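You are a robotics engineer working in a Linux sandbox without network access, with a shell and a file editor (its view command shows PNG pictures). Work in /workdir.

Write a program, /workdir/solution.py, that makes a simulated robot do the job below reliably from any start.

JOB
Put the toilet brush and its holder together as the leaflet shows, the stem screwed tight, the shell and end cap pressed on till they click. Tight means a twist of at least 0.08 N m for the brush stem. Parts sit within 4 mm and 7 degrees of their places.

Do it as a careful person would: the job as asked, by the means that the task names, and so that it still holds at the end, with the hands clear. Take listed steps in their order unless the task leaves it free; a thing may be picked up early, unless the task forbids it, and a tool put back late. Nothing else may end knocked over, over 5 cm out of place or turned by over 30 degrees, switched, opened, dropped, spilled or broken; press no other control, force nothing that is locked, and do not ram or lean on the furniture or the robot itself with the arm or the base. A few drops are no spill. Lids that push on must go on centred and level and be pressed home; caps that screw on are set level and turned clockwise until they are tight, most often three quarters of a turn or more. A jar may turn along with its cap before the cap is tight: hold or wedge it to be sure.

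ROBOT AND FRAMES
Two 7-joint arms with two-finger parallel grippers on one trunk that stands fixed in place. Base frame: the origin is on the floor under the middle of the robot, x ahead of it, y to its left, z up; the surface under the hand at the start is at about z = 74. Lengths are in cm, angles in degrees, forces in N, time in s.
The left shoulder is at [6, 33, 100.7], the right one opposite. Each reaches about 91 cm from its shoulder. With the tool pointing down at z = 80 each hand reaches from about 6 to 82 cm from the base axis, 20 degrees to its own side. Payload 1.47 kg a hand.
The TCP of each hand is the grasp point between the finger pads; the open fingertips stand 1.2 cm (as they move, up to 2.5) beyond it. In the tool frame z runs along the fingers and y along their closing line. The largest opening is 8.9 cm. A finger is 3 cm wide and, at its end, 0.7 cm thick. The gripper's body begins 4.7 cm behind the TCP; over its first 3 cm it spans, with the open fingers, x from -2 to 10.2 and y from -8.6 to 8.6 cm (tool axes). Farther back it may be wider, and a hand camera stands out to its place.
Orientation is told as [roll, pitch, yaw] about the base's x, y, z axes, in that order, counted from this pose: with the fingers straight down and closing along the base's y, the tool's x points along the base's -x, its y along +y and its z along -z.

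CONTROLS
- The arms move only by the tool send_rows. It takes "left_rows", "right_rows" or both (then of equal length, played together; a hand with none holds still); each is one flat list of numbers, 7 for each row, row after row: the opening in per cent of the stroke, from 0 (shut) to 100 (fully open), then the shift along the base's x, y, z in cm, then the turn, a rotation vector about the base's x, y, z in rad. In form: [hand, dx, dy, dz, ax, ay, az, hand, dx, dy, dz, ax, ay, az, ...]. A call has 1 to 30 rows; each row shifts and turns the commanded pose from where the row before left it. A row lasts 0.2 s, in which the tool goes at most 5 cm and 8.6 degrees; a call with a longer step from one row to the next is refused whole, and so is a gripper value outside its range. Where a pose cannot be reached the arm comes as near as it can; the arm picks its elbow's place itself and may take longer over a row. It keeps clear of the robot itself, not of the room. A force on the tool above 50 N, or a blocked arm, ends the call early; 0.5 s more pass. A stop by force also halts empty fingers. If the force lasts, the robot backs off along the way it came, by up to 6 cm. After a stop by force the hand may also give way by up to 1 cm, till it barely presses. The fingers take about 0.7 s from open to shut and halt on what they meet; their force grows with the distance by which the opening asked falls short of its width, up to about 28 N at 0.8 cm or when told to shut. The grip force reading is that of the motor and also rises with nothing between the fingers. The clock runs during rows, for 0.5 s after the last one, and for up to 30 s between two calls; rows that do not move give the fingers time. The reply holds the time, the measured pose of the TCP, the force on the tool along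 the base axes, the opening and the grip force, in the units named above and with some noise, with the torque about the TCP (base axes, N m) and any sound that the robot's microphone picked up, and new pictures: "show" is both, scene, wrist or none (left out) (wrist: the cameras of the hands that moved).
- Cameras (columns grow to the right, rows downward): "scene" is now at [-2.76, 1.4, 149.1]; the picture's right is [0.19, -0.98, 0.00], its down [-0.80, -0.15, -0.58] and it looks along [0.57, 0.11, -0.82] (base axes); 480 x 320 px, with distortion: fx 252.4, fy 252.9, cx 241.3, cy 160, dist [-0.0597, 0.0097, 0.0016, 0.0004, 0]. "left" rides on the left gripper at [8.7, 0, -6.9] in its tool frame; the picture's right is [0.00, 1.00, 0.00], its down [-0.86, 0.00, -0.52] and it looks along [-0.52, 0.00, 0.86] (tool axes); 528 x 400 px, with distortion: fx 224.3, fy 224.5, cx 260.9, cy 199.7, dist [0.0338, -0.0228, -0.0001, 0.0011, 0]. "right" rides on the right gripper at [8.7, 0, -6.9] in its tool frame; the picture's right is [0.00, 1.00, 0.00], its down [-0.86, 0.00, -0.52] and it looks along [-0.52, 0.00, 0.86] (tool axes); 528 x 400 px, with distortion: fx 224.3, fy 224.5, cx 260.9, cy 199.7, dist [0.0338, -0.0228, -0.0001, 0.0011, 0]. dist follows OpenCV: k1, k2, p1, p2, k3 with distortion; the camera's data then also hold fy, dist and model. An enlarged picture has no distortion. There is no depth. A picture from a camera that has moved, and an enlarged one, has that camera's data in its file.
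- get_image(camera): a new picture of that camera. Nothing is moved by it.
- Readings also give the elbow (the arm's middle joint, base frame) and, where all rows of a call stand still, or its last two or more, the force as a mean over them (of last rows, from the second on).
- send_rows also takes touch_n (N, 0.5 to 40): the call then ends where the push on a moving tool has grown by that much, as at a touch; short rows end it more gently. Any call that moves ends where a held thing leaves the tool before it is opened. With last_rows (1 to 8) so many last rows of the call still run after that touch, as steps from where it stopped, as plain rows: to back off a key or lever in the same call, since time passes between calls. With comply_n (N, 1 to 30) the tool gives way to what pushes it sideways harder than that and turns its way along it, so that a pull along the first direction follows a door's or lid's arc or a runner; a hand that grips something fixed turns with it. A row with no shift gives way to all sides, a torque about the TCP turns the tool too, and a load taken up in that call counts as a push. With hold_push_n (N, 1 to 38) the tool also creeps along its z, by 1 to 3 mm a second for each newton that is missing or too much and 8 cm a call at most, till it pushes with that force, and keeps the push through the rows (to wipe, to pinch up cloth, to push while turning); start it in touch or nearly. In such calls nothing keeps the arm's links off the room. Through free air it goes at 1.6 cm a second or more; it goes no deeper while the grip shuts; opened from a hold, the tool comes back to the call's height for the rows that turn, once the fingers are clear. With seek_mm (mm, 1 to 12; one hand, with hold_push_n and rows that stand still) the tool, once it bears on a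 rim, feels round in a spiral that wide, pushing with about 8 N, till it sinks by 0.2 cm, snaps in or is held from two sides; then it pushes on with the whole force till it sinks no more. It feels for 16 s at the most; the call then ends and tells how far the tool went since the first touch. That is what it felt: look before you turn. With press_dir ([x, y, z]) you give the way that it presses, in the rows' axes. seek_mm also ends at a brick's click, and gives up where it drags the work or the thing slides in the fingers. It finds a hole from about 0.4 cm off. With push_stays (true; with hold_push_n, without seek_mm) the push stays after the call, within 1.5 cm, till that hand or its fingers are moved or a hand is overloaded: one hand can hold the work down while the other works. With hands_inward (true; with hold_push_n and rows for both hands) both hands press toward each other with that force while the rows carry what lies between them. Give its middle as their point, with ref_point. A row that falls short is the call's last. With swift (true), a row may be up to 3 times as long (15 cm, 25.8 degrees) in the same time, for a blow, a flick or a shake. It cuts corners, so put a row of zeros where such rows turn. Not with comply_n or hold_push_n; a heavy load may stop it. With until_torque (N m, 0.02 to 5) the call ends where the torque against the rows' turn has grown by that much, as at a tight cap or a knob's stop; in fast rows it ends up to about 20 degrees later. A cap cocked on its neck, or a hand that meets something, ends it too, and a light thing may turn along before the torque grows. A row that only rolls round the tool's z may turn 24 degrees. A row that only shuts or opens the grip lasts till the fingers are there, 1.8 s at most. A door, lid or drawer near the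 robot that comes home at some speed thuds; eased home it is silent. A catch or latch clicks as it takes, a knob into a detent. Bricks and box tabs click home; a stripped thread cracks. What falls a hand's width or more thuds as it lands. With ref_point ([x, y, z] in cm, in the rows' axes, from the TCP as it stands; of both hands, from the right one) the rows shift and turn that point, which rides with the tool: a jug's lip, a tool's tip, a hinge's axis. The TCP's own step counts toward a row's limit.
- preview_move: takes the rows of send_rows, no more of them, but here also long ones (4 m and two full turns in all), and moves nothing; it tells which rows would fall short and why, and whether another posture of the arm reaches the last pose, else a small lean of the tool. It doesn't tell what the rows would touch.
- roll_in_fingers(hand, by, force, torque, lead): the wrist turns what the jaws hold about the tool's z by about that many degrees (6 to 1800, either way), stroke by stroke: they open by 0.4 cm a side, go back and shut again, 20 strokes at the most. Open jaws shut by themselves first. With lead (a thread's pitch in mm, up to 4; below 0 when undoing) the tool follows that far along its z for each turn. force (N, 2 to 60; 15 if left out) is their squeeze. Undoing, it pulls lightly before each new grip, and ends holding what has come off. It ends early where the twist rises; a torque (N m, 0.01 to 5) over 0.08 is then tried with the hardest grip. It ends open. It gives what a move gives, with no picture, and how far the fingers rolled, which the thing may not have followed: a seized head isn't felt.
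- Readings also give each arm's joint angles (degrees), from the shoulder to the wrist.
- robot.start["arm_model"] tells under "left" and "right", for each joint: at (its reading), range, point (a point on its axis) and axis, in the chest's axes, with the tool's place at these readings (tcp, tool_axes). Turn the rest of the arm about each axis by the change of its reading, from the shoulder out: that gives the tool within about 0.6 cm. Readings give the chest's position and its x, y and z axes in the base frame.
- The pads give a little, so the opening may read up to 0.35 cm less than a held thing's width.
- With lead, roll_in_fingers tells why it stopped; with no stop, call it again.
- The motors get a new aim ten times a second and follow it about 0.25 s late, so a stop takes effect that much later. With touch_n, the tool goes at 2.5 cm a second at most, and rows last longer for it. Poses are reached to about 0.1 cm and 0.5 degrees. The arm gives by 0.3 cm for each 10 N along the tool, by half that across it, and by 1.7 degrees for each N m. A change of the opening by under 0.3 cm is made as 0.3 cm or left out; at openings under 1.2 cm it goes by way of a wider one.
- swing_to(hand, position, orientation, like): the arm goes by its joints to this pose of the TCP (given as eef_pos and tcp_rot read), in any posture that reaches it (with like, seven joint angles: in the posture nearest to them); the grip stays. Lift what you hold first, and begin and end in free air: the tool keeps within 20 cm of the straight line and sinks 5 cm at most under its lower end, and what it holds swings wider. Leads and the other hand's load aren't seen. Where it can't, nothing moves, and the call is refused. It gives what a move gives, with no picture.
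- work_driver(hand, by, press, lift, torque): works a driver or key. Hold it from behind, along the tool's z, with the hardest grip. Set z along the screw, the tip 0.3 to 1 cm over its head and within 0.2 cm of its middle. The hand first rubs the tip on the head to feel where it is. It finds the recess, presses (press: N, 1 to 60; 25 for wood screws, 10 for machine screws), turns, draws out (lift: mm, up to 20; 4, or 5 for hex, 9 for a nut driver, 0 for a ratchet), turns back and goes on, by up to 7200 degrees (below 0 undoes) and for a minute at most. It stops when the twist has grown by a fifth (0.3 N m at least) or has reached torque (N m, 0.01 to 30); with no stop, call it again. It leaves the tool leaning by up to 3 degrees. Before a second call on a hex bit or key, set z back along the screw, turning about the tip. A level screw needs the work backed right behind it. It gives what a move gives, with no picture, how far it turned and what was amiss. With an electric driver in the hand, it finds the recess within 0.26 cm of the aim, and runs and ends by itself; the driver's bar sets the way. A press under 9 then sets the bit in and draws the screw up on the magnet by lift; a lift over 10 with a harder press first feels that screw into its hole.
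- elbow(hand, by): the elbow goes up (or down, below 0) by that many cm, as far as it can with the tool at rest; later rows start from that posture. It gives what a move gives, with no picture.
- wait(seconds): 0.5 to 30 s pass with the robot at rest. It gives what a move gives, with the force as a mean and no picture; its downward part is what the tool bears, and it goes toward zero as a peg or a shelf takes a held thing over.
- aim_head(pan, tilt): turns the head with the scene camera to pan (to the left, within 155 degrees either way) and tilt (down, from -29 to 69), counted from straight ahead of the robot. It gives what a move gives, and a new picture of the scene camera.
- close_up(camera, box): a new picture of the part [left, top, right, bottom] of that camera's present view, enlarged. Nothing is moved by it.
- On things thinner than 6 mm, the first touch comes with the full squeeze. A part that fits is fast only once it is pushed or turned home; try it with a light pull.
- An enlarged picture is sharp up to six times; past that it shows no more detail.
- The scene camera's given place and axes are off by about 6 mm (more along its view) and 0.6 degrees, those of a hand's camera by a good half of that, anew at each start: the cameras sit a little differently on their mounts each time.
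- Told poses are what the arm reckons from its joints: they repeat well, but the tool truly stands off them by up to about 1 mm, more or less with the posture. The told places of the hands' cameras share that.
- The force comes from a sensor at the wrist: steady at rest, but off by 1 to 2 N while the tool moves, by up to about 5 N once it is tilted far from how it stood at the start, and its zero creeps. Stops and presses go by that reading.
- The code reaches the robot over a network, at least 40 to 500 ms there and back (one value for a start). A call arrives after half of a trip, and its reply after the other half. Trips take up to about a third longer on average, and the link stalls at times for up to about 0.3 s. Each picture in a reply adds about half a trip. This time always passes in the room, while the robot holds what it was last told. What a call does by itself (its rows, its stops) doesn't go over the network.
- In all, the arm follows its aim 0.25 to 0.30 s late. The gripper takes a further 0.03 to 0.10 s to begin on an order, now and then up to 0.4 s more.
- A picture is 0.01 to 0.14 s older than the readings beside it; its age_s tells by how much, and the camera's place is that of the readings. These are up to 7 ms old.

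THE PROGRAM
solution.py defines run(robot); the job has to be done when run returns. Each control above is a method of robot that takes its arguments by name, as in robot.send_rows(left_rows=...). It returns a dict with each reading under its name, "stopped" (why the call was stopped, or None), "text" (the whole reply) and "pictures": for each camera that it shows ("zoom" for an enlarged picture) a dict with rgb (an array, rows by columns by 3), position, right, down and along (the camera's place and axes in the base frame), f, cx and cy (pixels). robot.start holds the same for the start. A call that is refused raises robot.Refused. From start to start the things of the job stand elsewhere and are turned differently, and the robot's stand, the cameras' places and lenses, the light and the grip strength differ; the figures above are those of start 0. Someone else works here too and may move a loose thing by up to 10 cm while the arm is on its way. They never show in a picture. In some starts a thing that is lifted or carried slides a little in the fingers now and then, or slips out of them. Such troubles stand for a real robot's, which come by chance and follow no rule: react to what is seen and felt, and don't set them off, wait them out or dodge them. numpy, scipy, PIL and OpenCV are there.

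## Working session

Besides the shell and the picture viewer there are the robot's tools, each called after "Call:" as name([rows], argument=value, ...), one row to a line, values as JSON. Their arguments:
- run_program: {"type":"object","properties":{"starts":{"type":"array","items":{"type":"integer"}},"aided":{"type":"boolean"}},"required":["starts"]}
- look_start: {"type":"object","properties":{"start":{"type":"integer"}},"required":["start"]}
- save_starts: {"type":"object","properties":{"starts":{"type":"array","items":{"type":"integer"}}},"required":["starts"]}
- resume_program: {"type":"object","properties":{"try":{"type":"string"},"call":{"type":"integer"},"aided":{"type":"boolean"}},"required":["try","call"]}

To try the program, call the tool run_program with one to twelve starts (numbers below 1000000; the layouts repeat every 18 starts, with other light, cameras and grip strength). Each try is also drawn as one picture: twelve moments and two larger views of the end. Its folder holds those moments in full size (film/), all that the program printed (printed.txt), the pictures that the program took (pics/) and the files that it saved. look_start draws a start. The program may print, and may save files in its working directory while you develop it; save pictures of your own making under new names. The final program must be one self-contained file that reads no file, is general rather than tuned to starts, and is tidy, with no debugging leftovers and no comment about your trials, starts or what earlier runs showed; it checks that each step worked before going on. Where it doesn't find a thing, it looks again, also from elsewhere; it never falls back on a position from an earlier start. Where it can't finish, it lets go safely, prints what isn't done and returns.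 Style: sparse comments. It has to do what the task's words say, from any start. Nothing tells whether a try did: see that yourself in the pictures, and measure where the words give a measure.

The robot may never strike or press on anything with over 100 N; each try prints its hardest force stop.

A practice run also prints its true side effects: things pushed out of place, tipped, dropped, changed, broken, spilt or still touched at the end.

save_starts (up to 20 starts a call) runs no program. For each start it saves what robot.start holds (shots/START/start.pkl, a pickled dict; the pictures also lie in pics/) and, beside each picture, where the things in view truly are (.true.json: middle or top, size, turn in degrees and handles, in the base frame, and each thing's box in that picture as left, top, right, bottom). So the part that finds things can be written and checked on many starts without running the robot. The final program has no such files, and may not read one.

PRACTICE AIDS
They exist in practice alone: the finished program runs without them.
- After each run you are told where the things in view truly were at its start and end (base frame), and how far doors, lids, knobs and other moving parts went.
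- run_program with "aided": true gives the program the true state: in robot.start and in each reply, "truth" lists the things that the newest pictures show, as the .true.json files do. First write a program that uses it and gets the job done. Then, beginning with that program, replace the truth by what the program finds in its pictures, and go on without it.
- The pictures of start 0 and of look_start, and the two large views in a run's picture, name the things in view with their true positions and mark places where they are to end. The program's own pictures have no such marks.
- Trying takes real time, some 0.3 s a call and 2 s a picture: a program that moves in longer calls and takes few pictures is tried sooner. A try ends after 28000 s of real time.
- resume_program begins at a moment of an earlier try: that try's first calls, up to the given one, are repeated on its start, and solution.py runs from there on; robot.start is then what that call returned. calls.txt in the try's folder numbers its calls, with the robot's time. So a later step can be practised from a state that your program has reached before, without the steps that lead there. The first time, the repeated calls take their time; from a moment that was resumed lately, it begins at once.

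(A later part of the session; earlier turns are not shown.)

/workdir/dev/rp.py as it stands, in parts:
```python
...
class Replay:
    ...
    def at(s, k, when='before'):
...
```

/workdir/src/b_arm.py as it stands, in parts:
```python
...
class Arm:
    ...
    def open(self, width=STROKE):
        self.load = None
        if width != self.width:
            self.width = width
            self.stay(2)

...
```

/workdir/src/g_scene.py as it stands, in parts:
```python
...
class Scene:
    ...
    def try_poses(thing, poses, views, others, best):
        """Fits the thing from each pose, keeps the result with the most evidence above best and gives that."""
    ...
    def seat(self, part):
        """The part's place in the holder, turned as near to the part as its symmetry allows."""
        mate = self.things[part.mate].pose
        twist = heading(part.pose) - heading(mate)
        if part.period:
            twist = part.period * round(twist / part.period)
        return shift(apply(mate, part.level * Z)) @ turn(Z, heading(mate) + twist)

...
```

```bash
cd /workdir && cat src/e_view.py src/h_move.py src/i_plan.py
```

```text
# ---------------------------------------------------------------- vision

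def told_pose(picture):
    return frame(picture['right'], picture['down'], picture['along'], picture['position'])


class Camera:
    """A camera with its told mount, on a hand or on the base, and the error found in that."""

    def __init__(self, name, picture, arm=None):
        self.name, self.arm = name, arm
        self.mount = inv(arm.tool) @ told_pose(picture) if arm else told_pose(picture)
        self.size = np.array(picture['rgb'].shape[1::-1])
        self.f, self.centre = picture['f'], np.array([picture['cx'], picture['cy']])
        self.error = np.eye(4)
        self.table_tint = np.zeros(3)


def sample(image, pixels):
    """The image's values at an array of pixels; zero outside of it."""
    count = pixels.size // 2
    grid = np.resize(np.float32(pixels), (count // 256 + 1, 256, 2))
    values = cv2.remap(image, grid, None, cv2.INTER_LINEAR).reshape(-1, 3)
    return values[:count].reshape(*pixels.shape[:-1], 3)


class Sight:
    """What a camera has before it at one moment, with the arms that stand in its way."""

    def __init__(self, camera, figures):
        self.camera, self.figures = camera, figures
        self.pose = (camera.arm.tool @ camera.mount if camera.arm else camera.mount) @ camera.error
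        self.f, self.centre = camera.f, camera.centre

    @property
    def eye(self):
        return self.pose[:3, 3]

    def project(self, points):
        local = (points - self.eye) @ self.pose[:3, :3]
        return local[..., :2] / np.maximum(local[..., 2:], 0.01) * self.f + self.centre

    def scale(self, point):
        """Pixels to the cm."""
        return self.f / max((point - self.eye) @ self.pose[:3, 2], 5)

    def shows(self, points):
        pixels = self.project(points)
        shown = ((pixels > 3) & (pixels < self.camera.size - 4)).all(1)
        for figure in self.figures:
            shown[shown] = ~figure.hides(self.eye, points[shown])
        return shown

    def shows_of(self, thing, others, points):
        """Which of a thing's points are in sight past the others."""
        shown = self.shows(points)
        for other in others:
            if other is not thing and other.may_hide(self.eye, thing):
                back = inv(other.pose)
                shown[shown] = ~other.shape.hides(apply(back, self.eye), apply(back, points[shown]))
        return shown


class View(Sight):
    """A picture, freed of its distortion."""

    def __init__(self, camera, picture, figures):
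        super().__init__(camera, figures)
        self.told = told_pose(picture)
        self.pose = self.told @ camera.error
        self.f, self.centre = picture['f'], np.array([picture['cx'], picture['cy']])
        self.rgb = np.ascontiguousarray(picture['rgb'])
        if 'dist' in picture:
            lens, plain = (np.array([[self.f, 0, self.centre[0]], [0, fy, self.centre[1]], [0, 0, 1]])
                           for fy in (picture['fy'], self.f))
            self.rgb = cv2.undistort(self.rgb, lens, np.array(picture['dist'], float), None, plain)
        smooth = cv2.GaussianBlur(np.float32(self.rgb), (0, 0), 0.7)
        self.tint = cv2.transform(np.log(smooth + 6), np.array([[1 / 3] * 3, [-1, 1, 0], [0, -1, 1]]))
        light = cv2.GaussianBlur(smooth.mean(2), (0, 0), 4)[..., None] + 30
        self.slopes = [cv2.Scharr(smooth, -1, *order) / 32 / light for order in ((1, 0), (0, 1))]
        self.faint = 0.01 + 2.5 * float(np.median(norm(self.slopes[0][::4, ::4], axis=2)))

    def is_blank(self, points):
        """Which points fall where the picture has no edge nearby."""
        power = cv2.dilate(np.hypot(*self.slopes), np.ones((5, 5)))
        return self.shows(points) & (norm(sample(power, self.project(points)), axis=1) < 1.5 * self.faint)

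    def normals(self, points, tangents):
        return unit(self.project(points + 0.01 * tangents) - self.project(points)) @ [[0, 1], [-1, 0]]

    def likeness(self, tint, points):
        """How well the picture's colour at the points agrees with a tint."""
        off = (sample(self.tint, self.project(points)) - self.camera.table_tint - tint[0]) / tint[1]
        return np.exp(-0.5 * (off ** 2).sum(-1))

    def edge_field(self, blur):
        """The direction of the edges round each pixel, as a vector at twice their angle."""
        dx, dy = self.slopes
        xx, xy, yy = (dx * dx).sum(2), (dx * dy).sum(2), (dy * dy).sum(2)
        power = cv2.dilate(xx + yy, np.ones((3, 3))) + self.faint ** 2
        return blur * cv2.GaussianBlur(np.dstack([xx - yy, 2 * xy]) / power[..., None], (0, 0), blur)


class Match:
    """The picture's edges that lie near each point of a thing's edges, measured across them."""

    def __init__(self, view, thing, others, reach, count):
        self.view, self.thing = view, thing
        marks, tangents = thing.shape.edges(apply(inv(thing.pose), view.eye), count)
        points = apply(thing.pose, marks)
        shown = view.shows_of(thing, others, points)
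        self.marks, self.share = marks[shown], shown.mean()
        if not shown.any():
            return
        self.scale = view.scale(thing.middle)
        self.pixels = view.project(points[shown])
        self.normals = view.normals(points[shown], tangents[shown] @ thing.pose[:3, :3].T)
        half = int(max(reach * self.scale, 4))
        steps = np.arange(-half, half + 1.)
        dx, dy = (sample(slope, self.pixels[:, None] + steps[:, None] * self.normals[:, None])
                  for slope in view.slopes)
        nx, ny = self.normals.T[..., None, None]
        across, along = norm(dx * nx + dy * ny, axis=2), norm(dx * ny - dy * nx, axis=2)
        before, here, after = across[:, :-2], across[:, 1:-1], across[:, 2:]
        peak = (here > before) & (here >= after)
        self.steps = steps[1:-1] + peak * (after - before) / np.maximum(4 * here - 2 * before - 2 * after, 1e-9)
        power = peak * np.maximum(here - 1.5 * along[:, 1:-1], 0) ** 2
        self.strength = power / (power + view.faint ** 2)

    def weigh(self, blur):
        """For each point, how well an edge bears it out, and how many pixels away that edge is."""
        points = apply(self.thing.pose, self.marks)
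        gaps = self.steps - ((self.view.project(points) - self.pixels) * self.normals).sum(1, keepdims=True)
        weights = self.strength * np.exp(-0.5 * gaps ** 2 / self.variance(blur))
        return weights.max(1), (weights ** 2 * gaps).sum(1) / ((weights ** 2).sum(1) + 1e-12)

    def variance(self, blur):
        return (blur * self.scale) ** 2 + 1

    def slopes(self):
        """How the points move across their edges as the thing moves, and as the camera does."""
        points, R = apply(self.thing.pose, self.marks), self.view.pose[:3, :3]
        local = (points - self.view.eye) @ R
        slope = np.c_[self.normals, -(self.normals * local[:, :2]).sum(1) / local[:, 2]] * self.view.f / local[:, 2:]
        return (np.c_[slope @ R.T, np.cross(points - self.thing.middle, slope @ R.T)],
                -np.c_[slope, np.cross(local, slope)])


def match_all(things, views, others, reach, count):
    matches = [Match(view, thing, others, reach, count) for view in views for thing in things]
    return [match for match in matches if len(match.marks) > 5]


def small_move(twist):
    return pose(cv2.Rodrigues(twist[3:])[0], twist[:3])


def fit(things, views, others=(), blurs=(0.4, 0.2, 0.08, 0.03), count=300, anchor=None, calibrate=False):
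    """Moves the things till their edges lie on those of the views.

    Each camera but that of the anchor arm may give way a little; when calibrating, it keeps what it gave.
    """
    cameras = list({view.camera: None for view in views})
    slots = {item: np.arange(6) + 6 * i for i, item in enumerate([*things, *cameras])}
    slack = [0.5 if calibrate else 0.005 if anchor and camera.arm is anchor else 0.05 for camera in cameras]
    stiffness = np.concatenate([thing.freedom for thing in things] + [[s] * 3 + [s / 50] * 3 for s in slack]) ** -2.
    origins = [(thing.pose, thing.middle) for thing in things]
    state = np.zeros(len(stiffness))
    for view in views:
        view.pose = view.told @ view.camera.error
    for blur in blurs:
        matches = match_all(things, views, others, 3 * blur, count)
        for _ in range(4):
            H, g = np.diag(stiffness), -stiffness * state
            for match in matches:
                support, gaps = match.weigh(blur)
                J, slot = np.hstack(match.slopes()), np.r_[slots[match.thing], slots[match.view.camera]]
                weighted = J.T * support / match.variance(blur) * 200 / count
                H[np.ix_(slot, slot)] += weighted @ J
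                g[slot] += weighted @ gaps
            state += np.linalg.solve(H, g)
            for thing, (origin, middle) in zip(things, origins):
                thing.pose = shift(middle) @ small_move(state[slots[thing]]) @ shift(-middle) @ origin
            for view in views:
                view.pose = view.told @ view.camera.error @ small_move(state[slots[view.camera]])
    if calibrate:
        for camera in cameras:
            camera.error = camera.error @ small_move(state[slots[camera]])



# ---------------------------------------------------------------- planning

Exit = collections.namedtuple('Exit', 'cost tool posture')


class Room:
    """What one arm has to keep clear of: as things stand or, when planning ahead, with the other arm parked."""

    def __init__(self, scene, arm, ignore=None, ahead=False):
        self.arm, self.chain, self.floor = arm, arm.chain, scene.floor
        partner = scene.partner(arm)
        posture = (partner.parked if ahead else partner.joints)[None]
        self.balls = partner.chain.balls(posture)
        points = [scene.clutter, apply(partner.chain.forward(posture)[0][0], box_points(hand_boxes(partner.opening), 1))]
        for thing in scene.found:
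            if thing not in (ignore, arm.load):
                points.append(thing.skin[thing.shape.skin[:, 2] > 0.9] if isinstance(thing, Board) else thing.skin)
        self.points = np.concatenate(points)
        self.tree = cKDTree(self.points)

    def floor_gap(self, points):
        return (points[..., 2] - self.floor(points)).min(1)

    def link_gap(self, q):
        balls = self.chain.balls(q)
        gap = np.minimum(self.tree.query(balls, distance_upper_bound=12)[0], balls[..., 2] - TABLE) - Chain.RADII
        return np.min([gap.min(1), ball_gap(balls, self.balls), balls[:, -4:, 0].min(1) - TRUNK], 0)

    def rate(self, ways, boxes):
        """For each run of tool poses, a cost that is infinite where it can't be done, and the posture to begin in."""
        ways = np.array(ways)
        costs, postures = np.zeros(len(ways)), np.zeros((len(ways), 7))
        corners = box_points(boxes, 2.5)
        bulk = boxes + (boxes[:, 0, 2] < -3)[:, None, None] * [[-0.4], [0.4]]
        for tools in ways.transpose(1, 0, 2, 3):
            costs[(self.floor_gap(sweep(tools, corners)) < 0.12) | (self.chain.stretch(tools) > 2.2)] = np.inf
            live = np.isfinite(costs)
            gap = box_distance(bulk, tools[live], self.points)
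            costs[live] = np.maximum(costs[live], np.where(gap > 0.08, np.maximum(0, 1.5 - gap), np.inf))
        live = np.flatnonzero(np.isfinite(costs))
        if len(live):
            q, strain = self.chain.reach(ways[live, -1])
            for tools in ways[live].transpose(1, 0, 2, 3)[::-1]:
                q, cost = self.chain.solve(tools, q, 10)
                gap = self.link_gap(q)
                strain = np.maximum(strain, np.where((gap > 0.3) & (cost < 2.2), cost + np.maximum(0, 2 - gap), np.inf))
            costs[live], postures[live] = costs[live] + strain, q
        return costs, postures

    def gaps(self, tools, q):
        """How far the arm, as it is now with its load, stays from everything at each of the poses."""
        boxes = hand_boxes(self.arm.opening)
        gaps = [box_distance(boxes, tools, self.points), self.floor_gap(sweep(tools, box_points(boxes, 5))),
                self.link_gap(q) + 1]
        if self.arm.load:
            load = sweep(tools @ self.arm.hold, self.arm.load.shape.skin[:150])
            gaps += [self.tree.query(load, distance_upper_bound=4)[0].min(1) - 0.4, self.floor_gap(load)]
        return np.min(gaps, 0)

    def exits(self, tool, posture, risk):
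        """Poses straight up or back from this one, each with its posture and the cost of going there."""
        inward = unit((self.chain.points[0] - tool[:3, 3]) * [1, 1, 0])
        yield Exit(0, tool, posture)
        for way in Z, unit(Z + inward), -tool[:3, 2]:
            cost, q = 0, posture[None]
            for length in range(2, 32, 2):
                T = shift(length * way) @ tool
                q, strain = self.chain.solve([T], q, 4)
                cost += 0.005 + risk(T[None], q)
                if cost + strain[0] == np.inf:
                    break
                if length % 6 == 0:
                    yield Exit(cost, T, q[0])

    def route(self, goal, posture):
        """The safest way to the goal: straight out, across by the joints, and straight in."""
        ends, postures = np.array([self.arm.tool, goal]), np.array([self.arm.joints, posture])
        margins = np.minimum(self.gaps(ends, postures), 2)[:, None]

        def risk(tools, q):
            gaps, away = self.gaps(tools, q), distance(ends[:, None], tools)
            if (gaps < np.minimum((margins - 0.4 + 0.05 * away).min(0), 0.3)).any():
                return np.inf
            return (np.maximum(0, np.minimum((margins + 0.15 * away).min(0), 3.5) - gaps) ** 2).sum()

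        best, least = None, np.inf
        options = itertools.product(*[self.exits(T, q, risk) for T, q in zip(ends, postures)], (0, 0.3, 0.6))
        for cost, out, back, lift in sorted(((out.cost + back.cost + 0.1 * lift, out, back, lift)
                                             for out, back, lift in options), key=lambda option: option[0]):
            if 2 * cost + 0.05 > least:
                break
            t = np.linspace(0, 1, 4 + int(12 * max(np.abs(back.posture - out.posture).max(), 3 * lift)))[:, None]
            q = (1 - t) * out.posture + t * back.posture - lift * np.sin(np.pi * t) * np.eye(7)[1]
            cost += risk(self.chain.forward(q)[0], q)
            if cost < least:
                best, least = (out.tool, q, back.tool), cost
        if best is None:
            raise Setback('there is no free way for the arm')
        return best

    def travel(self, goal, posture):
        arm = self.arm
        out, postures, back = self.route(goal, posture)
        tools = np.array([*self.chain.forward(postures[:-1])[0], back])
        stopped = arm.slide(out, 3)
        for leg in np.array_split(np.arange(len(tools)), 1 + len(tools) // 11):
            stopped = stopped or arm.swing(tools[leg[-1]], postures[leg[-1]])
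        if stopped or arm.slide(goal) or distance(arm.tool, goal) > 0.8 or angle(arm.tool, goal) > 3:
            raise Setback('the arm did not get where it should')


Choice = collections.namedtuple('Choice', 'cost arm grasp turn posture')
Meeting = collections.namedtuple('Meeting', 'place posture taking')


class Plan:
    """Chooses the hands and grasps that bring one part to its place."""

    HOVER = 2.5

    def __init__(self, scene, part):
        self.scene, self.part = scene, part
        self.rooms = {arm: Room(scene, arm, part, ahead=True) for arm in scene.arms}
        self.seating = functools.cache(self.seating)

    def choose(self, arm, grasp, way, slack=-0.3):
        """The best of the part's symmetric turns for the tool poses that way() gives, or None."""
        costs, postures = self.rooms[arm].rate([way(T) for T in self.part.turns], grasp.boxes(slack))
        best = costs.argmin()
        return Choice(costs[best], arm, grasp, self.part.turns[best], postures[best]) if costs[best] < np.inf else None

    def picking(self, arm, grasp):
        def way(T):
            tools = self.part.pose @ T @ (grasp.approach + grasp.raising[-1:])
            return [*tools, shift(4 * Z) @ tools[-1]]

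        if grasp.raising and abs(self.part.pose[2, 1]) < 0.9:
            return None
        return self.choose(arm, grasp, way)

    def seating(self, arm, grasp):
        seat, entry = self.scene.seat(self.part), self.scene.entry(self.part, self.HOVER)
        return grasp.seats and self.choose(arm, grasp, lambda T: [
            entry @ T @ grasp.tool, seat @ T @ grasp.tool, seat @ T @ grasp.tool @ shift(-4.5 * Z)])

    def pressing(self):
        choices = [self.choose(arm, press, lambda T: self.part.pose @ T @ [press.approach[1], shift(Z) @ press.tool], 1)
                   for arm, press in itertools.product(self.scene.arms, self.part.presses)]
        if not any(choices):
            raise Setback('no hand can press on it')
        return min(filter(None, choices), key=lambda choice: choice.cost + 0.02 * distance(choice.arm.tool, self.part.pose))

    def pick(self):
        """The best way to take the part up: if it can be, in a grasp that also seats it."""
        best, least, others = None, np.inf, []
        for grasp, arm in itertools.product(self.part.grasps, self.scene.arms):
            if grasp.cost < least and (picking := self.picking(arm, grasp)):
                others.append(picking)
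                seating = self.seating(arm, grasp)
                if seating and (cost := grasp.cost + picking.cost + 0.5 * seating.cost) < least:
                    best, least = picking, cost
        if best:
            return best
        others.sort(key=lambda choice: choice.cost + choice.grasp.cost)
        for passes, choice in itertools.product((1, 2), others[:12]):
            if self.passing(choice.arm, choice.grasp, passes):
                return choice
        raise Setback('no hand can take it where it lies')

    def passing(self, giver, held, passes):
        """The first of so many meetings of the hands, after which the part can be seated."""
        taker = self.scene.partner(giver)
        hand = apply(held.tool, box_points(held.boxes(), 0.8))
        for grasp in self.part.grasps:
            if grasp.raising or grasp.seats != (passes == 1):
                continue
            gaps = box_distance(grasp.boxes(), (self.part.turns[:, None] @ grasp.approach).reshape(-1, 4, 4), hand)
            gaps = gaps.reshape(len(self.part.turns), -1).min(1)
            if gaps.max() > 0.12 and (self.seating(taker, grasp) or passes > 1 and self.passing(taker, grasp, 1)):
                if meeting := self.meeting(giver, held, grasp, self.part.turns[gaps > 0.7 * min(gaps.max(), 2)]):
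                    return meeting
        return None

    def meeting(self, giver, held, grasp, turns):
        """Where the hands can meet, each from its own side and as low over the table as there is room."""
        taker = self.scene.partner(giver)
        across = unit(taker.chain.points[0] - giver.chain.points[0])
        options = []
        for T, roll in itertools.product(turns, range(0, 360, 45)):
            facing = Rotation.align_vectors([across], [(held.tool - T @ grasp.tool)[:3, 2]])[0]
            place = turn(Y, roll) @ pose(facing.as_matrix()) @ shift(-self.part.shape.middle)
            if (place @ held.tool)[:3, 2] @ (X - Z) > -0.1:
                options.append((place, T))
        places, turns = np.array(options).transpose(1, 0, 2, 3)
        for height, (x, y) in itertools.product((14, 22, 30, 40), ((44, -4), (36, -10), (52, -8), (36, 6))):
            there = shift((x, y, TABLE + height)) @ places
            giving, q = self.rooms[giver].rate(there[:, None] @ [held.tool, held.tool @ shift(-6 * Z)], held.boxes())
            taking, p = self.rooms[taker].rate((there @ turns)[:, None] @ grasp.approach, grasp.boxes())
            costs = giving + taking
            costs[ball_gap(giver.chain.balls(q), taker.chain.balls(p)) < 6] = np.inf
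            costs[self.rooms[giver].tree.query(sweep(there, self.part.shape.skin[:60]))[0].min(1) < 4] = np.inf
            best = costs.argmin()
            if costs[best] < 1.6 + height / 20:
                return Meeting(there[best], q[best], Choice(costs[best], taker, grasp, turns[best], p[best]))
        return None
```

```bash
cd /workdir && cat dev/rp.py && cat mk2.sh && cat sm.sh lg.sh seg.sh && ls && ls dev && ls -d tries/* 2>/dev/null | tail -15
```

```text
exec(open('dev/env.py').read()); exec(open('dev/fake.py').read())
import warnings; warnings.filterwarnings('ignore', message='Gimbal')
class Replay:
    def __init__(s, run):
        s.d = d = 'runs/' + run; s.log = pickle.load(open(d + '/log.pkl', 'rb')); s.vis = pickle.load(open(d + '/vis.pkl', 'rb'))
        files = [f for f in sorted(glob.glob(f'{d}/pics/*.png'), key=lambda f: int(f.split('/')[-1].split('_')[0])) if '/000_' not in f]
        s.files = dict(zip([e[0] for e in s.log if e[4]], files))
        s.job = fake_job(d); s.sc = s.job.scene; s.cams = {c.name: c for c in s.sc.cameras.values()}
        s.cams['scene'].mount = told_pose(readpic(files[0]))
    def view(s, n):
        e = s.log[n - 1]; s.job.link.readings.update(e[3])
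        return View(s.cams[e[2]['camera']], readpic(s.files[n]), s.sc.figures)
    def at(s, k, when='before'):
        v = s.vis[k]
        for n, (e, t) in v['cams'].items(): s.cams[n].error, s.cams[n].table_tint = e, t
        s.sc.mounted = [s.sc.things[n] for n in v['mounted']]; s.sc.clutter = v['clutter']
        for n, t in s.sc.things.items():
            t.pose = v[when][n]
            if isinstance(t, Part): t.freedom = MOUNTED if t in s.sc.mounted else LOOSE
        views = [s.view(n) for n in v['views']]
        if when == 'after':
            for w, p in zip(views, v['vposes']): w.pose = p
        s.arm = s.job.link.arms.get(v['arm'])
        return [s.sc.things[n] for n in v['things']], views
    def truth(s, k, name):
        n = s.vis[k]['n']; tr = [u for e in s.log[n - 3:n] for u in e[3].get('truth', []) if u['name'] == NAMES[name]]
        return tr[-1] if tr else None
def parts_of(thing, views, others):
    out = []
    for m in match_all([thing], views, others, 0.1, 200):
        inside = apply(thing.pose, thing.shape.skin[:150]); inside = inside[m.view.shows_of(thing, others, inside)]
        out.append(f'{m.view.camera.name[0]} sh{m.share:.2f} ed{m.weigh(0.03)[0].mean() / thing.clarity:.2f} co{m.view.likeness(thing.tint, inside).mean() if len(inside) else 0:.2f}')
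    return ' | '.join(out)
if __name__ == '__main__':
    R = Replay(sys.argv[1]); ims = []
    for k in map(int, sys.argv[2:]):
        things, views = R.at(k, 'after'); things = [t for t in things if t.pose is not None]
        for t in things: print(k, t.name, parts_of(t, views, R.sc.found))
        row = [draw(v, things, R.sc.found, s=1.5, robot=True) for v in views][-6:]
        ims += row + [np.zeros((10, 10, 3), np.uint8)] * (-len(row) % 3)
    sheet(ims, 3, (500, 378))
cat "$@" dev/log.py dev/tail2.py > solution.py
for d in runs/$1_*; do echo "== $d: $(grep -E '^[a-zA-Z]|Error' $d/printed.txt | cut -c1-110 | uniq -c | sed 's/^ *1 //; s/^ *//' | tr '\n' '|')"; done
# lg.sh run  : story without the calls
grep -v -E '^ #|^ *$' runs/$1/printed.txt | cut -c1-${2:-170}
# seg.sh run Va Vb : calls between two vision entries
awk "/^  V$2 /{p=1} p{print} /^  V$3 /{exit}" runs/$1/printed.txt | grep -v ' pic ' | sed "s/, 'press_dir': \[0, 0, -1\]//; s/the force on the tool changed by as much as was asked/TOUCH/; s/hold_push_n/push/; s/'//g; s/, /,/g" | cut -c1-${4:-220}
dev
ed.py
last.sh
lay.py
lg.sh
mk.sh
mk2.sh
mont.py
pics
runs
seg.sh
shots
sm.sh
solution.py
src
start0
tr.py
aid.py
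armmodel.py
base0.py
c1.py
dbg.py
env.py
fake.py
kin0.py
log.py
model.py
model2.py
off.py
plan_all.sh
rig1.py
rp.py
scene0.pkl
scene1.pkl
scene10.pkl
scene12.pkl
scene13.pkl
scene14.pkl
scene15.pkl
scene2.pkl
scene3.pkl
scene4.pkl
scene5.pkl
scene6.pkl
scene7.pkl
scene8.pkl
scene9.pkl
t1.py
t10.py
t11.py
t12.py
t13.py
t2.py
t3.py
t4.py
t5.py
t6.py
t7.py
t8.py
t9.py
tail.py
tail2.py
x1.py
x10.py
x11.py
x2.py
x3.py
x4.py
x5.py
x6.py
x7.py
x8.py
x9.py
```

```bash
cd /workdir && cat dev/log.py dev/tail2.py; cat dev/env.py | head -20; ls runs | tail -14; bash lg.sh $(ls runs | grep '^023' | head -1) 200 | head -50
```

```text
import pickle, time
np.set_printoptions(precision=2, suppress=True, linewidth=170)
_call = Link.__call__
_LOG = []
def _logged(self, control, **kw):
    r = _call(self, control, **kw)
    pics = {k: {a: b for a, b in v.items() if a != 'rgb'} for k, v in r.get('pictures', {}).items()}
    _LOG.append((len(_LOG) + 1, control, kw, {k: v for k, v in self.readings.items() if k not in ('pictures', 'arm_model', 'text')}, pics, r.get('heard'), r.get('stopped')))
    h = kw.get('hand') or ('left' if 'left_rows' in kw else 'right' if 'right_rows' in kw else None)
    if h:
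        keys = ('time_s', 'left_', 'right_', 'chest', 'head pan', 'left joints allow', 'right joints allow')
        n = len(kw.get(h + '_rows', [])) // 7
        print(f' #{len(_LOG)} t{r.get("time_s"):.0f} {control[:4]}{n or ""} {h[0].upper()}', {k: v for k, v in kw.items() if 'rows' not in k and k not in ('hand', 'like', 'position', 'orientation')} or '', r.get(h + '_eef_pos'), r.get(h + '_tcp_rot'), 'F', r.get(h + '_ft_force'), 'op', r.get(h + '_opening'),
              ' | '.join(l for l in r['text'].split('\n') if not l.startswith(keys)))
    else:
        print(f' #{len(_LOG)} pic', control, kw.get('camera'))
    return r
Link.__call__ = _logged
_VIS = []
_N = dict(foot='holder foot', shell='holder shell', cup='drip cup', head='brush head', guard='splash guard', stem='brush stem', grip='handle grip', cap='end cap', rack='brush parts board', board='holder parts board', leaflet='brush leaflet')
_vinit = View.__init__
def _vi(self, *a): _vinit(self, *a); self.n = len(_LOG)
View.__init__ = _vi
def _desc(sc, t, views):
    if t.pose is None: return f'{t.name} NONE'
    tr = [u for e in _LOG[-3:] for u in e[3].get('truth', []) if u['name'] == _N[t.name]]
    return f'{t.name} {t.middle} l{lean(t.pose):.0f} e{evidence(t, views, sc.found):.2f}/{evidence(t, views, sc.found, .85):.2f}' + (f' err{(t.middle - tr[-1]["centre"]).round(1)}' if tr else '')
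def _wrap(name):
    f = getattr(Scene, name)
    def g(self, things, views, *a, **k):
        before = {n: t.pose for n, t in self.things.items()}
        r = f(self, things, views, *a, **k); T = things if isinstance(things, list) else [things]
        _VIS.append(dict(fn=name, n=len(_LOG), things=[t.name for t in T], views=[v.n for v in views], before=before, after={n: t.pose for n, t in self.things.items()}, vposes=[v.pose for v in views],
                         cams={c.name: (c.error, c.table_tint) for c in self.cameras.values()}, mounted=[t.name for t in self.mounted], clutter=self.clutter, arm=getattr(a[0], 'side', None) if a else None))
        print(f'  V{len(_VIS) - 1} {name}', ''.join(v.camera.name[0] for v in views), ' ; '.join(_desc(self, t, views) for t in (T if len(T) < 3 or T[-1] not in self.mounted else [T[0], self.summit])))
        return r
    setattr(Scene, name, g)
_wrap('measure'); _wrap('search')
def _trace(cls, name, show=lambda *a: ''):
    f = getattr(cls, name)
    def g(self, *a, **k):
        print(f'>> {name}', *[getattr(x, 'name', getattr(x, 'side', '')) for x in a])
        r = f(self, *a, **k)
        if s := show(self, r, *a): print(f'<< {name}', s)
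        return r
    setattr(cls, name, g)
for _n in ('attempt', 'hand_over', 'insert', 'press', 'screw', 'survey', 'set_down'):
    if hasattr(Job, _n): _trace(Job, _n)
_trace(Job, 'take', lambda j, arm, part, c: f'{arm.side} c{c.grasp.cost:.1f} seats{c.grasp.seats} {c.grasp.tool[:3, 3]} {c.grasp.tool[:3, 2]}')
_insp = Scene.inspect
def _in(self, part, *a):
    r = _insp(self, part, *a)
    if part.reversible and r: print('  flip', part.name, part.pose[:3, 2], round(part.certainty, 3))
    return r
Scene.inspect = _in
_run = run
def run(robot):
    t0 = time.process_time()
    pickle.dump({k: v for k, v in robot.start.items() if k != 'pictures'}, open('start.pkl', 'wb'))
    try: _run(robot)
    except Exception:
        import traceback; print(traceback.format_exc())
    pickle.dump(_LOG, open('log.pkl', 'wb')); pickle.dump(_VIS, open('vis.pkl', 'wb'))
    print('cpu', round(time.process_time() - t0), 'calls', len(_LOG))
    print(' ' * 2600)
import os; os.environ['OMP_NUM_THREADS'] = os.environ['OPENBLAS_NUM_THREADS'] = '1'
import glob
for f in sorted(glob.glob('/workdir/src/*.py')) + ['/workdir/dev/off.py']: exec(compile(open(f).read(), f, 'exec'))
cv2.setNumThreads(1)
SETS = sorted(glob.glob('runs/01[67]_start*'), key=lambda d: int(d.split('start')[1]) % 18)
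def num(d): return int(d.split('start')[1])
def short(t): return type(t).__name__.lower()
020_start10
021_start10
022_start1
022_start14
022_start5
023_start0
023_start10
023_start11
023_start12
023_start2
023_start3
023_start4
023_start6
023_start8
>> survey
  V0 search lllrrr rack [ 45.53 -15.09  75.44] l0 e0.60/0.60 err[ 0.1  0.  -0.2]
  V1 search lllrrr foot [48.76 13.12 74.68] l0 e0.85/0.85 err[-0.2  0.  -0.2]
  V2 search lllrrr cup [44.18 42.84 79.33] l1 e0.58/0.59 err[-0.1  0.  -0.3]
  V3 search lllrrr guard [36.63 26.31 74.83] l1 e0.91/0.91 err[-0.3 -0.1 -0.4]
  V4 search lllrrr board [47.14 46.24 74.31] l0 e0.45/0.45 err[-0.1  0.  -0.2]
  V5 search lllrrrsss leaflet [78.32 14.45 87.34] l0 e1.14/1.14
  V6 search lllrrrsss grip [53.27  3.3  78.25] l0 e0.98/0.98 err[-0.   0.1  0. ]
  V7 search lllrrrsss cap [60.    0.75 75.05] l2 e0.92/0.92 err[-0.   0.2  0.1]
  V8 search lllrrrsss head [39.3   2.41 80.87] l2 e1.05/1.05 err[-0.1  0.1 -0. ]
  V9 search lllrrrsss shell [49.77 28.69 76.93] l89 e0.98/0.98 err[-0.   0.1  0. ]
  V10 search lllrrrsss stem [ 55.29 -20.9   82.98] l0 e0.91/0.91 err[-0.  0. -0.]
  V11 measure lrs foot [48.92 13.13 74.76] l0 e1.14/1.14 err[-0.1  0.  -0.1]
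  V12 measure lrs cup [44.29 42.76 79.6 ] l0 e1.07/1.07 err[-0. -0. -0.] ; guard [36.81 26.38 75.2 ] l0 e0.97/0.97 err[-0.1 -0.  -0. ] ; grip [53.28  3.2  78.18] l0 e1.03/1.03 err[-0.  0. -0.] ; cap [
>> attempt shell
  V13 measure lrs shell [49.76 28.6  76.93] l90 e1.08/1.08 err[-0.  0.  0.]
  flip shell [0.99 0.12 0.  ] 0.129
>> take shell 
  V14 measure lrs shell [49.6  28.64 76.82] l90 e1.02/1.02 err[-0.2  0.  -0.1]
  flip shell [ 0.99  0.12 -0.01] 0.22
<< take left c1.4 seatsTrue [ 0.    2.75 10.5 ] [-0.59  0.   -0.81]
>> insert left shell
  V15 measure lrs shell [49.18 13.34 82.08] l3 e0.83/0.94 err[-0.   0.1 -0.2] ; foot [48.85 13.25 74.77] l0 e0.83/0.91 err[-0.1  0.1 -0.1]
  V16 measure lrs shell [48.87 13.24 81.7 ] l0 e0.86/0.96 err[-0.   0.1 -0.2] ; foot [48.84 13.23 74.79] l0 e0.83/0.91 err[-0.2  0.1 -0.1]
>> press shell 
  V17 measure lrs shell [48.83 13.24 80.05] l0 e0.73/0.86 err[-0.2  0.1 -0.2] ; foot [48.81 13.24 74.83] l0 e0.92/0.99 err[-0.1  0.1 -0.1]
shell: it does not show in the holder
>> attempt shell
  V18 measure lrs foot [48.93 13.16 74.86] l0 e0.70/0.70 err[-0.1  0.1 -0. ]
  V19 search lrslrslrs shell [48.97 13.21 80.03] l1 e1.03/1.04 err[-0.   0.1 -0.1]
  V20 measure lrs shell [48.91 13.15 80.12] l0 e0.97/1.02 err[-0.1  0.1  0. ]
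  flip shell [ 0. -0.  1.] 0.004
shell: it does not show in the holder
>> attempt shell
  V21 measure lrs foot [48.93 13.16 74.88] l0 e0.69/0.69 err[-0.1  0.1 -0. ]
  V22 search lrslrslrs shell [48.98 13.17 80.  ] l1 e1.03/1.04 err[-0.   0.1 -0.1]
  V23 measure lrs shell [48.91 13.15 80.13] l0 e0.98/1.03 err[-0.1  0.   0. ]
  flip shell [ 0. -0.  1.] 0.005
shell: it does not show in the holder
>> attempt shell
  V24 measure lrs foot [48.92 13.16 74.9 ] l0 e0.69/0.69 err[-0.1  0.1 -0. ]
  V25 search lrslrslrs shell [48.96 13.16 79.98] l1 e1.02/1.04 err[-0.   0.1 -0.1]
  V26 measure lrs shell [48.91 13.16 80.12] l0 e0.98/1.02 err[-0.1  0.1  0. ]
  flip shell [ 0. -0.  1.] 0.025
shell: it does not show in the holder
>> attempt shell
  V27 measure lrs foot [48.91 13.16 74.91] l0 e0.69/0.69 err[-0.1  0.1  0. ]
  V28 search lrslrslrs shell [48.97 13.18 80.02] l1 e1.04/1.05 err[-0.   0.1 -0.1]
  V29 measure lrs shell [48.91 13.16 80.11] l0 e0.99/1.02 err[-0.1  0.1  0. ]
  flip shell [ 0. -0.  1.] 0.013
```

```bash
cd /workdir && bash lg.sh 023_start3 200 | sed -n '14,34p'; cat > dev/t14.py <<'EOF'
exec(open('dev/rp.py').read().split("if __name__")[0])
R = Replay('023_start0'); things, views = R.at(20, 'after'); sc = R.sc; p = things[0]
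print('with itself', sc.try_poses(p, [sc.seat(p)], views, sc.found, 0.65), 'without', sc.try_poses(p, [sc.seat(p)], views, [t for t in sc.found if t is not p], 0.65))
EOF
python3 dev/t14.py; python3 dev/rp.py 023_start3 15
```

```text
  V12 measure lrs cup [41.86 39.94 79.68] l0 e1.04/1.04 err[-0.   0.1  0.1] ; guard [32.11 22.79 75.31] l0 e0.98/0.98 err[-0.1  0.1  0.1] ; grip [28.76  7.14 78.27] l0 e1.04/1.04 err[-0.   0.   0.1] ;
>> attempt shell
  V13 measure lrs shell [22.79 36.69 77.35] l83 e0.74/0.74 err[-0.1  0.1  0.2]
  flip shell [-0.99 -0.03 -0.12] 0.151
>> take shell 
  V14 measure lrs shell [22.78 36.59 77.31] l97 e0.80/0.80 err[-0.1 -0.   0.1]
  flip shell [-0.99 -0.03 -0.13] 0.259
<< take left c1.4 seatsFalse [0.   2.75 0.  ] [-0.59  0.    0.81]
>> hand_over left 
>> take shell 
  V15 measure lrs shell [43.96 -4.02 96.03] l73 e0.16/0.16 err[ 0.3  2.5 -0.5]
shell: it is not as it was
>> attempt shell
>> hand_over left 
>> take shell 
  V16 measure lrs shell [44.   -4.03 96.07] l73 e0.15/0.15 err[ 0.1  2.4 -0.4]
shell: it is not as it was
>> attempt shell
>> hand_over left 
>> take shell 
  V17 measure lrs shell [43.93 -4.05 95.98] l73 e0.13/0.13 err[ 0.   2.4 -0.4]
with itself 0.65 without 0.944487756414162
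15 shell l sh0.74 ed0.15 co0.51 | r sh0.96 ed0.22 co0.59 | s sh0.84 ed0.13 co0.53
```

View /workdir/pics/m1.png

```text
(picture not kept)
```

```bash
cd /workdir && bash seg.sh 023_start3 14 15 190; cat ed.py
```

```text
  V14 measure lrs shell [22.78 36.59 77.31] l97 e0.80/0.80 err[-0.1 -0.   0.1]
  flip shell [-0.99 -0.03 -0.13] 0.259
 #65 t99 send2 L  [30.23,33.23,84.96] [49.0,-25.8,65.3] F [0.6,0.4,0.1] op 3.6 
 #66 t102 send15 L {touch_n: 6} [26.86,36.75,81.42] [48.8,-25.4,65.5] F [0.7,0.5,0.4] op 3.6 
 #67 t106 send12 L  [21.06,36.48,86.01] [49.1,-25.8,65.3] F [1.0,0.6,0.2] op 3.6 
 #68 t107 send2 L  [21.04,36.49,85.98] [49.1,-25.8,65.3] F [0.8,0.6,0.1] op 0.32 
<< take left c1.4 seatsFalse [0.   2.75 0.  ] [-0.59  0.    0.81]
 #69 t109 send5 L  [21.08,36.46,90.07] [49.0,-25.8,65.3] F [0.7,0.4,-0.9] op 0.32 
>> hand_over left 
 #70 t112 send5 L  [21.01,36.5,102.04] [49.1,-25.8,65.4] F [0.6,0.5,-1.1] op 0.32 
 #71 t114 swin L  [42.38,34.69,102.41] [-8.9,-38.5,85.8] F [-0.6,1.2,-1.1] op 0.29 
 #72 t116 swin L  [55.91,22.44,105.13] [-45.9,-19.2,86.4] F [-0.8,1.0,-0.3] op 0.32 
 #73 t118 swin L  [54.99,7.28,99.64] [-53.6,14.3,63.4] F [-0.6,-1.2,-0.3] op 0.32 
 #74 t120 swin L  [41.92,0.98,93.62] [-46.6,64.7,46.1] F [0.4,-2.5,-0.1] op 0.32 
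 #75 t121 send2 L  [41.86,0.98,93.63] [-46.7,64.6,46.1] F [0.5,-2.7,-0.1] op 0.32 
>> take shell 
 #76 t122 send2 R  [37.47,-35.85,111.19] [0.2,-23.8,72.0] F [0.1,0.1,-0.3] op 8.0 
 #77 t124 swin R  [50.29,-50.29,110.39] [-23.0,16.4,91.9] F [0.2,-0.1,-0.4] op 8.0 
 #78 t126 swin R  [64.13,-44.5,114.29] [-14.9,59.3,144.7] F [0.1,-0.1,-0.1] op 8.0 
 #79 t128 swin R  [62.5,-24.41,109.88] [36.0,64.1,-114.3] F [0.2,-0.2,-0.5] op 8.0 
 #80 t129 swin R  [43.0,-13.57,104.97] [46.8,64.5,-46.2] F [0.2,-0.1,-1.0] op 8.0 
 #81 t131 send4 R  [42.97,-13.71,99.0] [46.7,64.5,-46.2] F [-0.1,0.0,-0.1] op 8.0 
  V15 measure lrs shell [43.96 -4.02 96.03] l73 e0.16/0.16 err[ 0.3  2.5 -0.5]
import sys
def sub(f, a, b, n=1):
    s = open(f).read()
    assert s.count(a) >= 1, ('missing', f, a[:60])
    assert n == 0 or s.count(a) == n, ('count', s.count(a), f, a[:60])
    open(f, 'w').write(s.replace(a, b))
def cut(f, a, b, new):
    s = open(f).read(); assert s.count(a) == 1, ('start', s.count(a), a); i = s.index(a); j = s.index(b, i + 1) if b else len(s)
    open(f, 'w').write(s[:i] + new + s[j:])
G, A, S, C, P, V, F, W, M, L, J = ['/workdir/src/%s.py' % n for n in ('a_geo', 'b_arm', 'c_shape', 'bb_grasp', 'd_parts', 'e_view', 'f_find', 'g_scene', 'h_move', 'i_plan', 'j_job')]
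```

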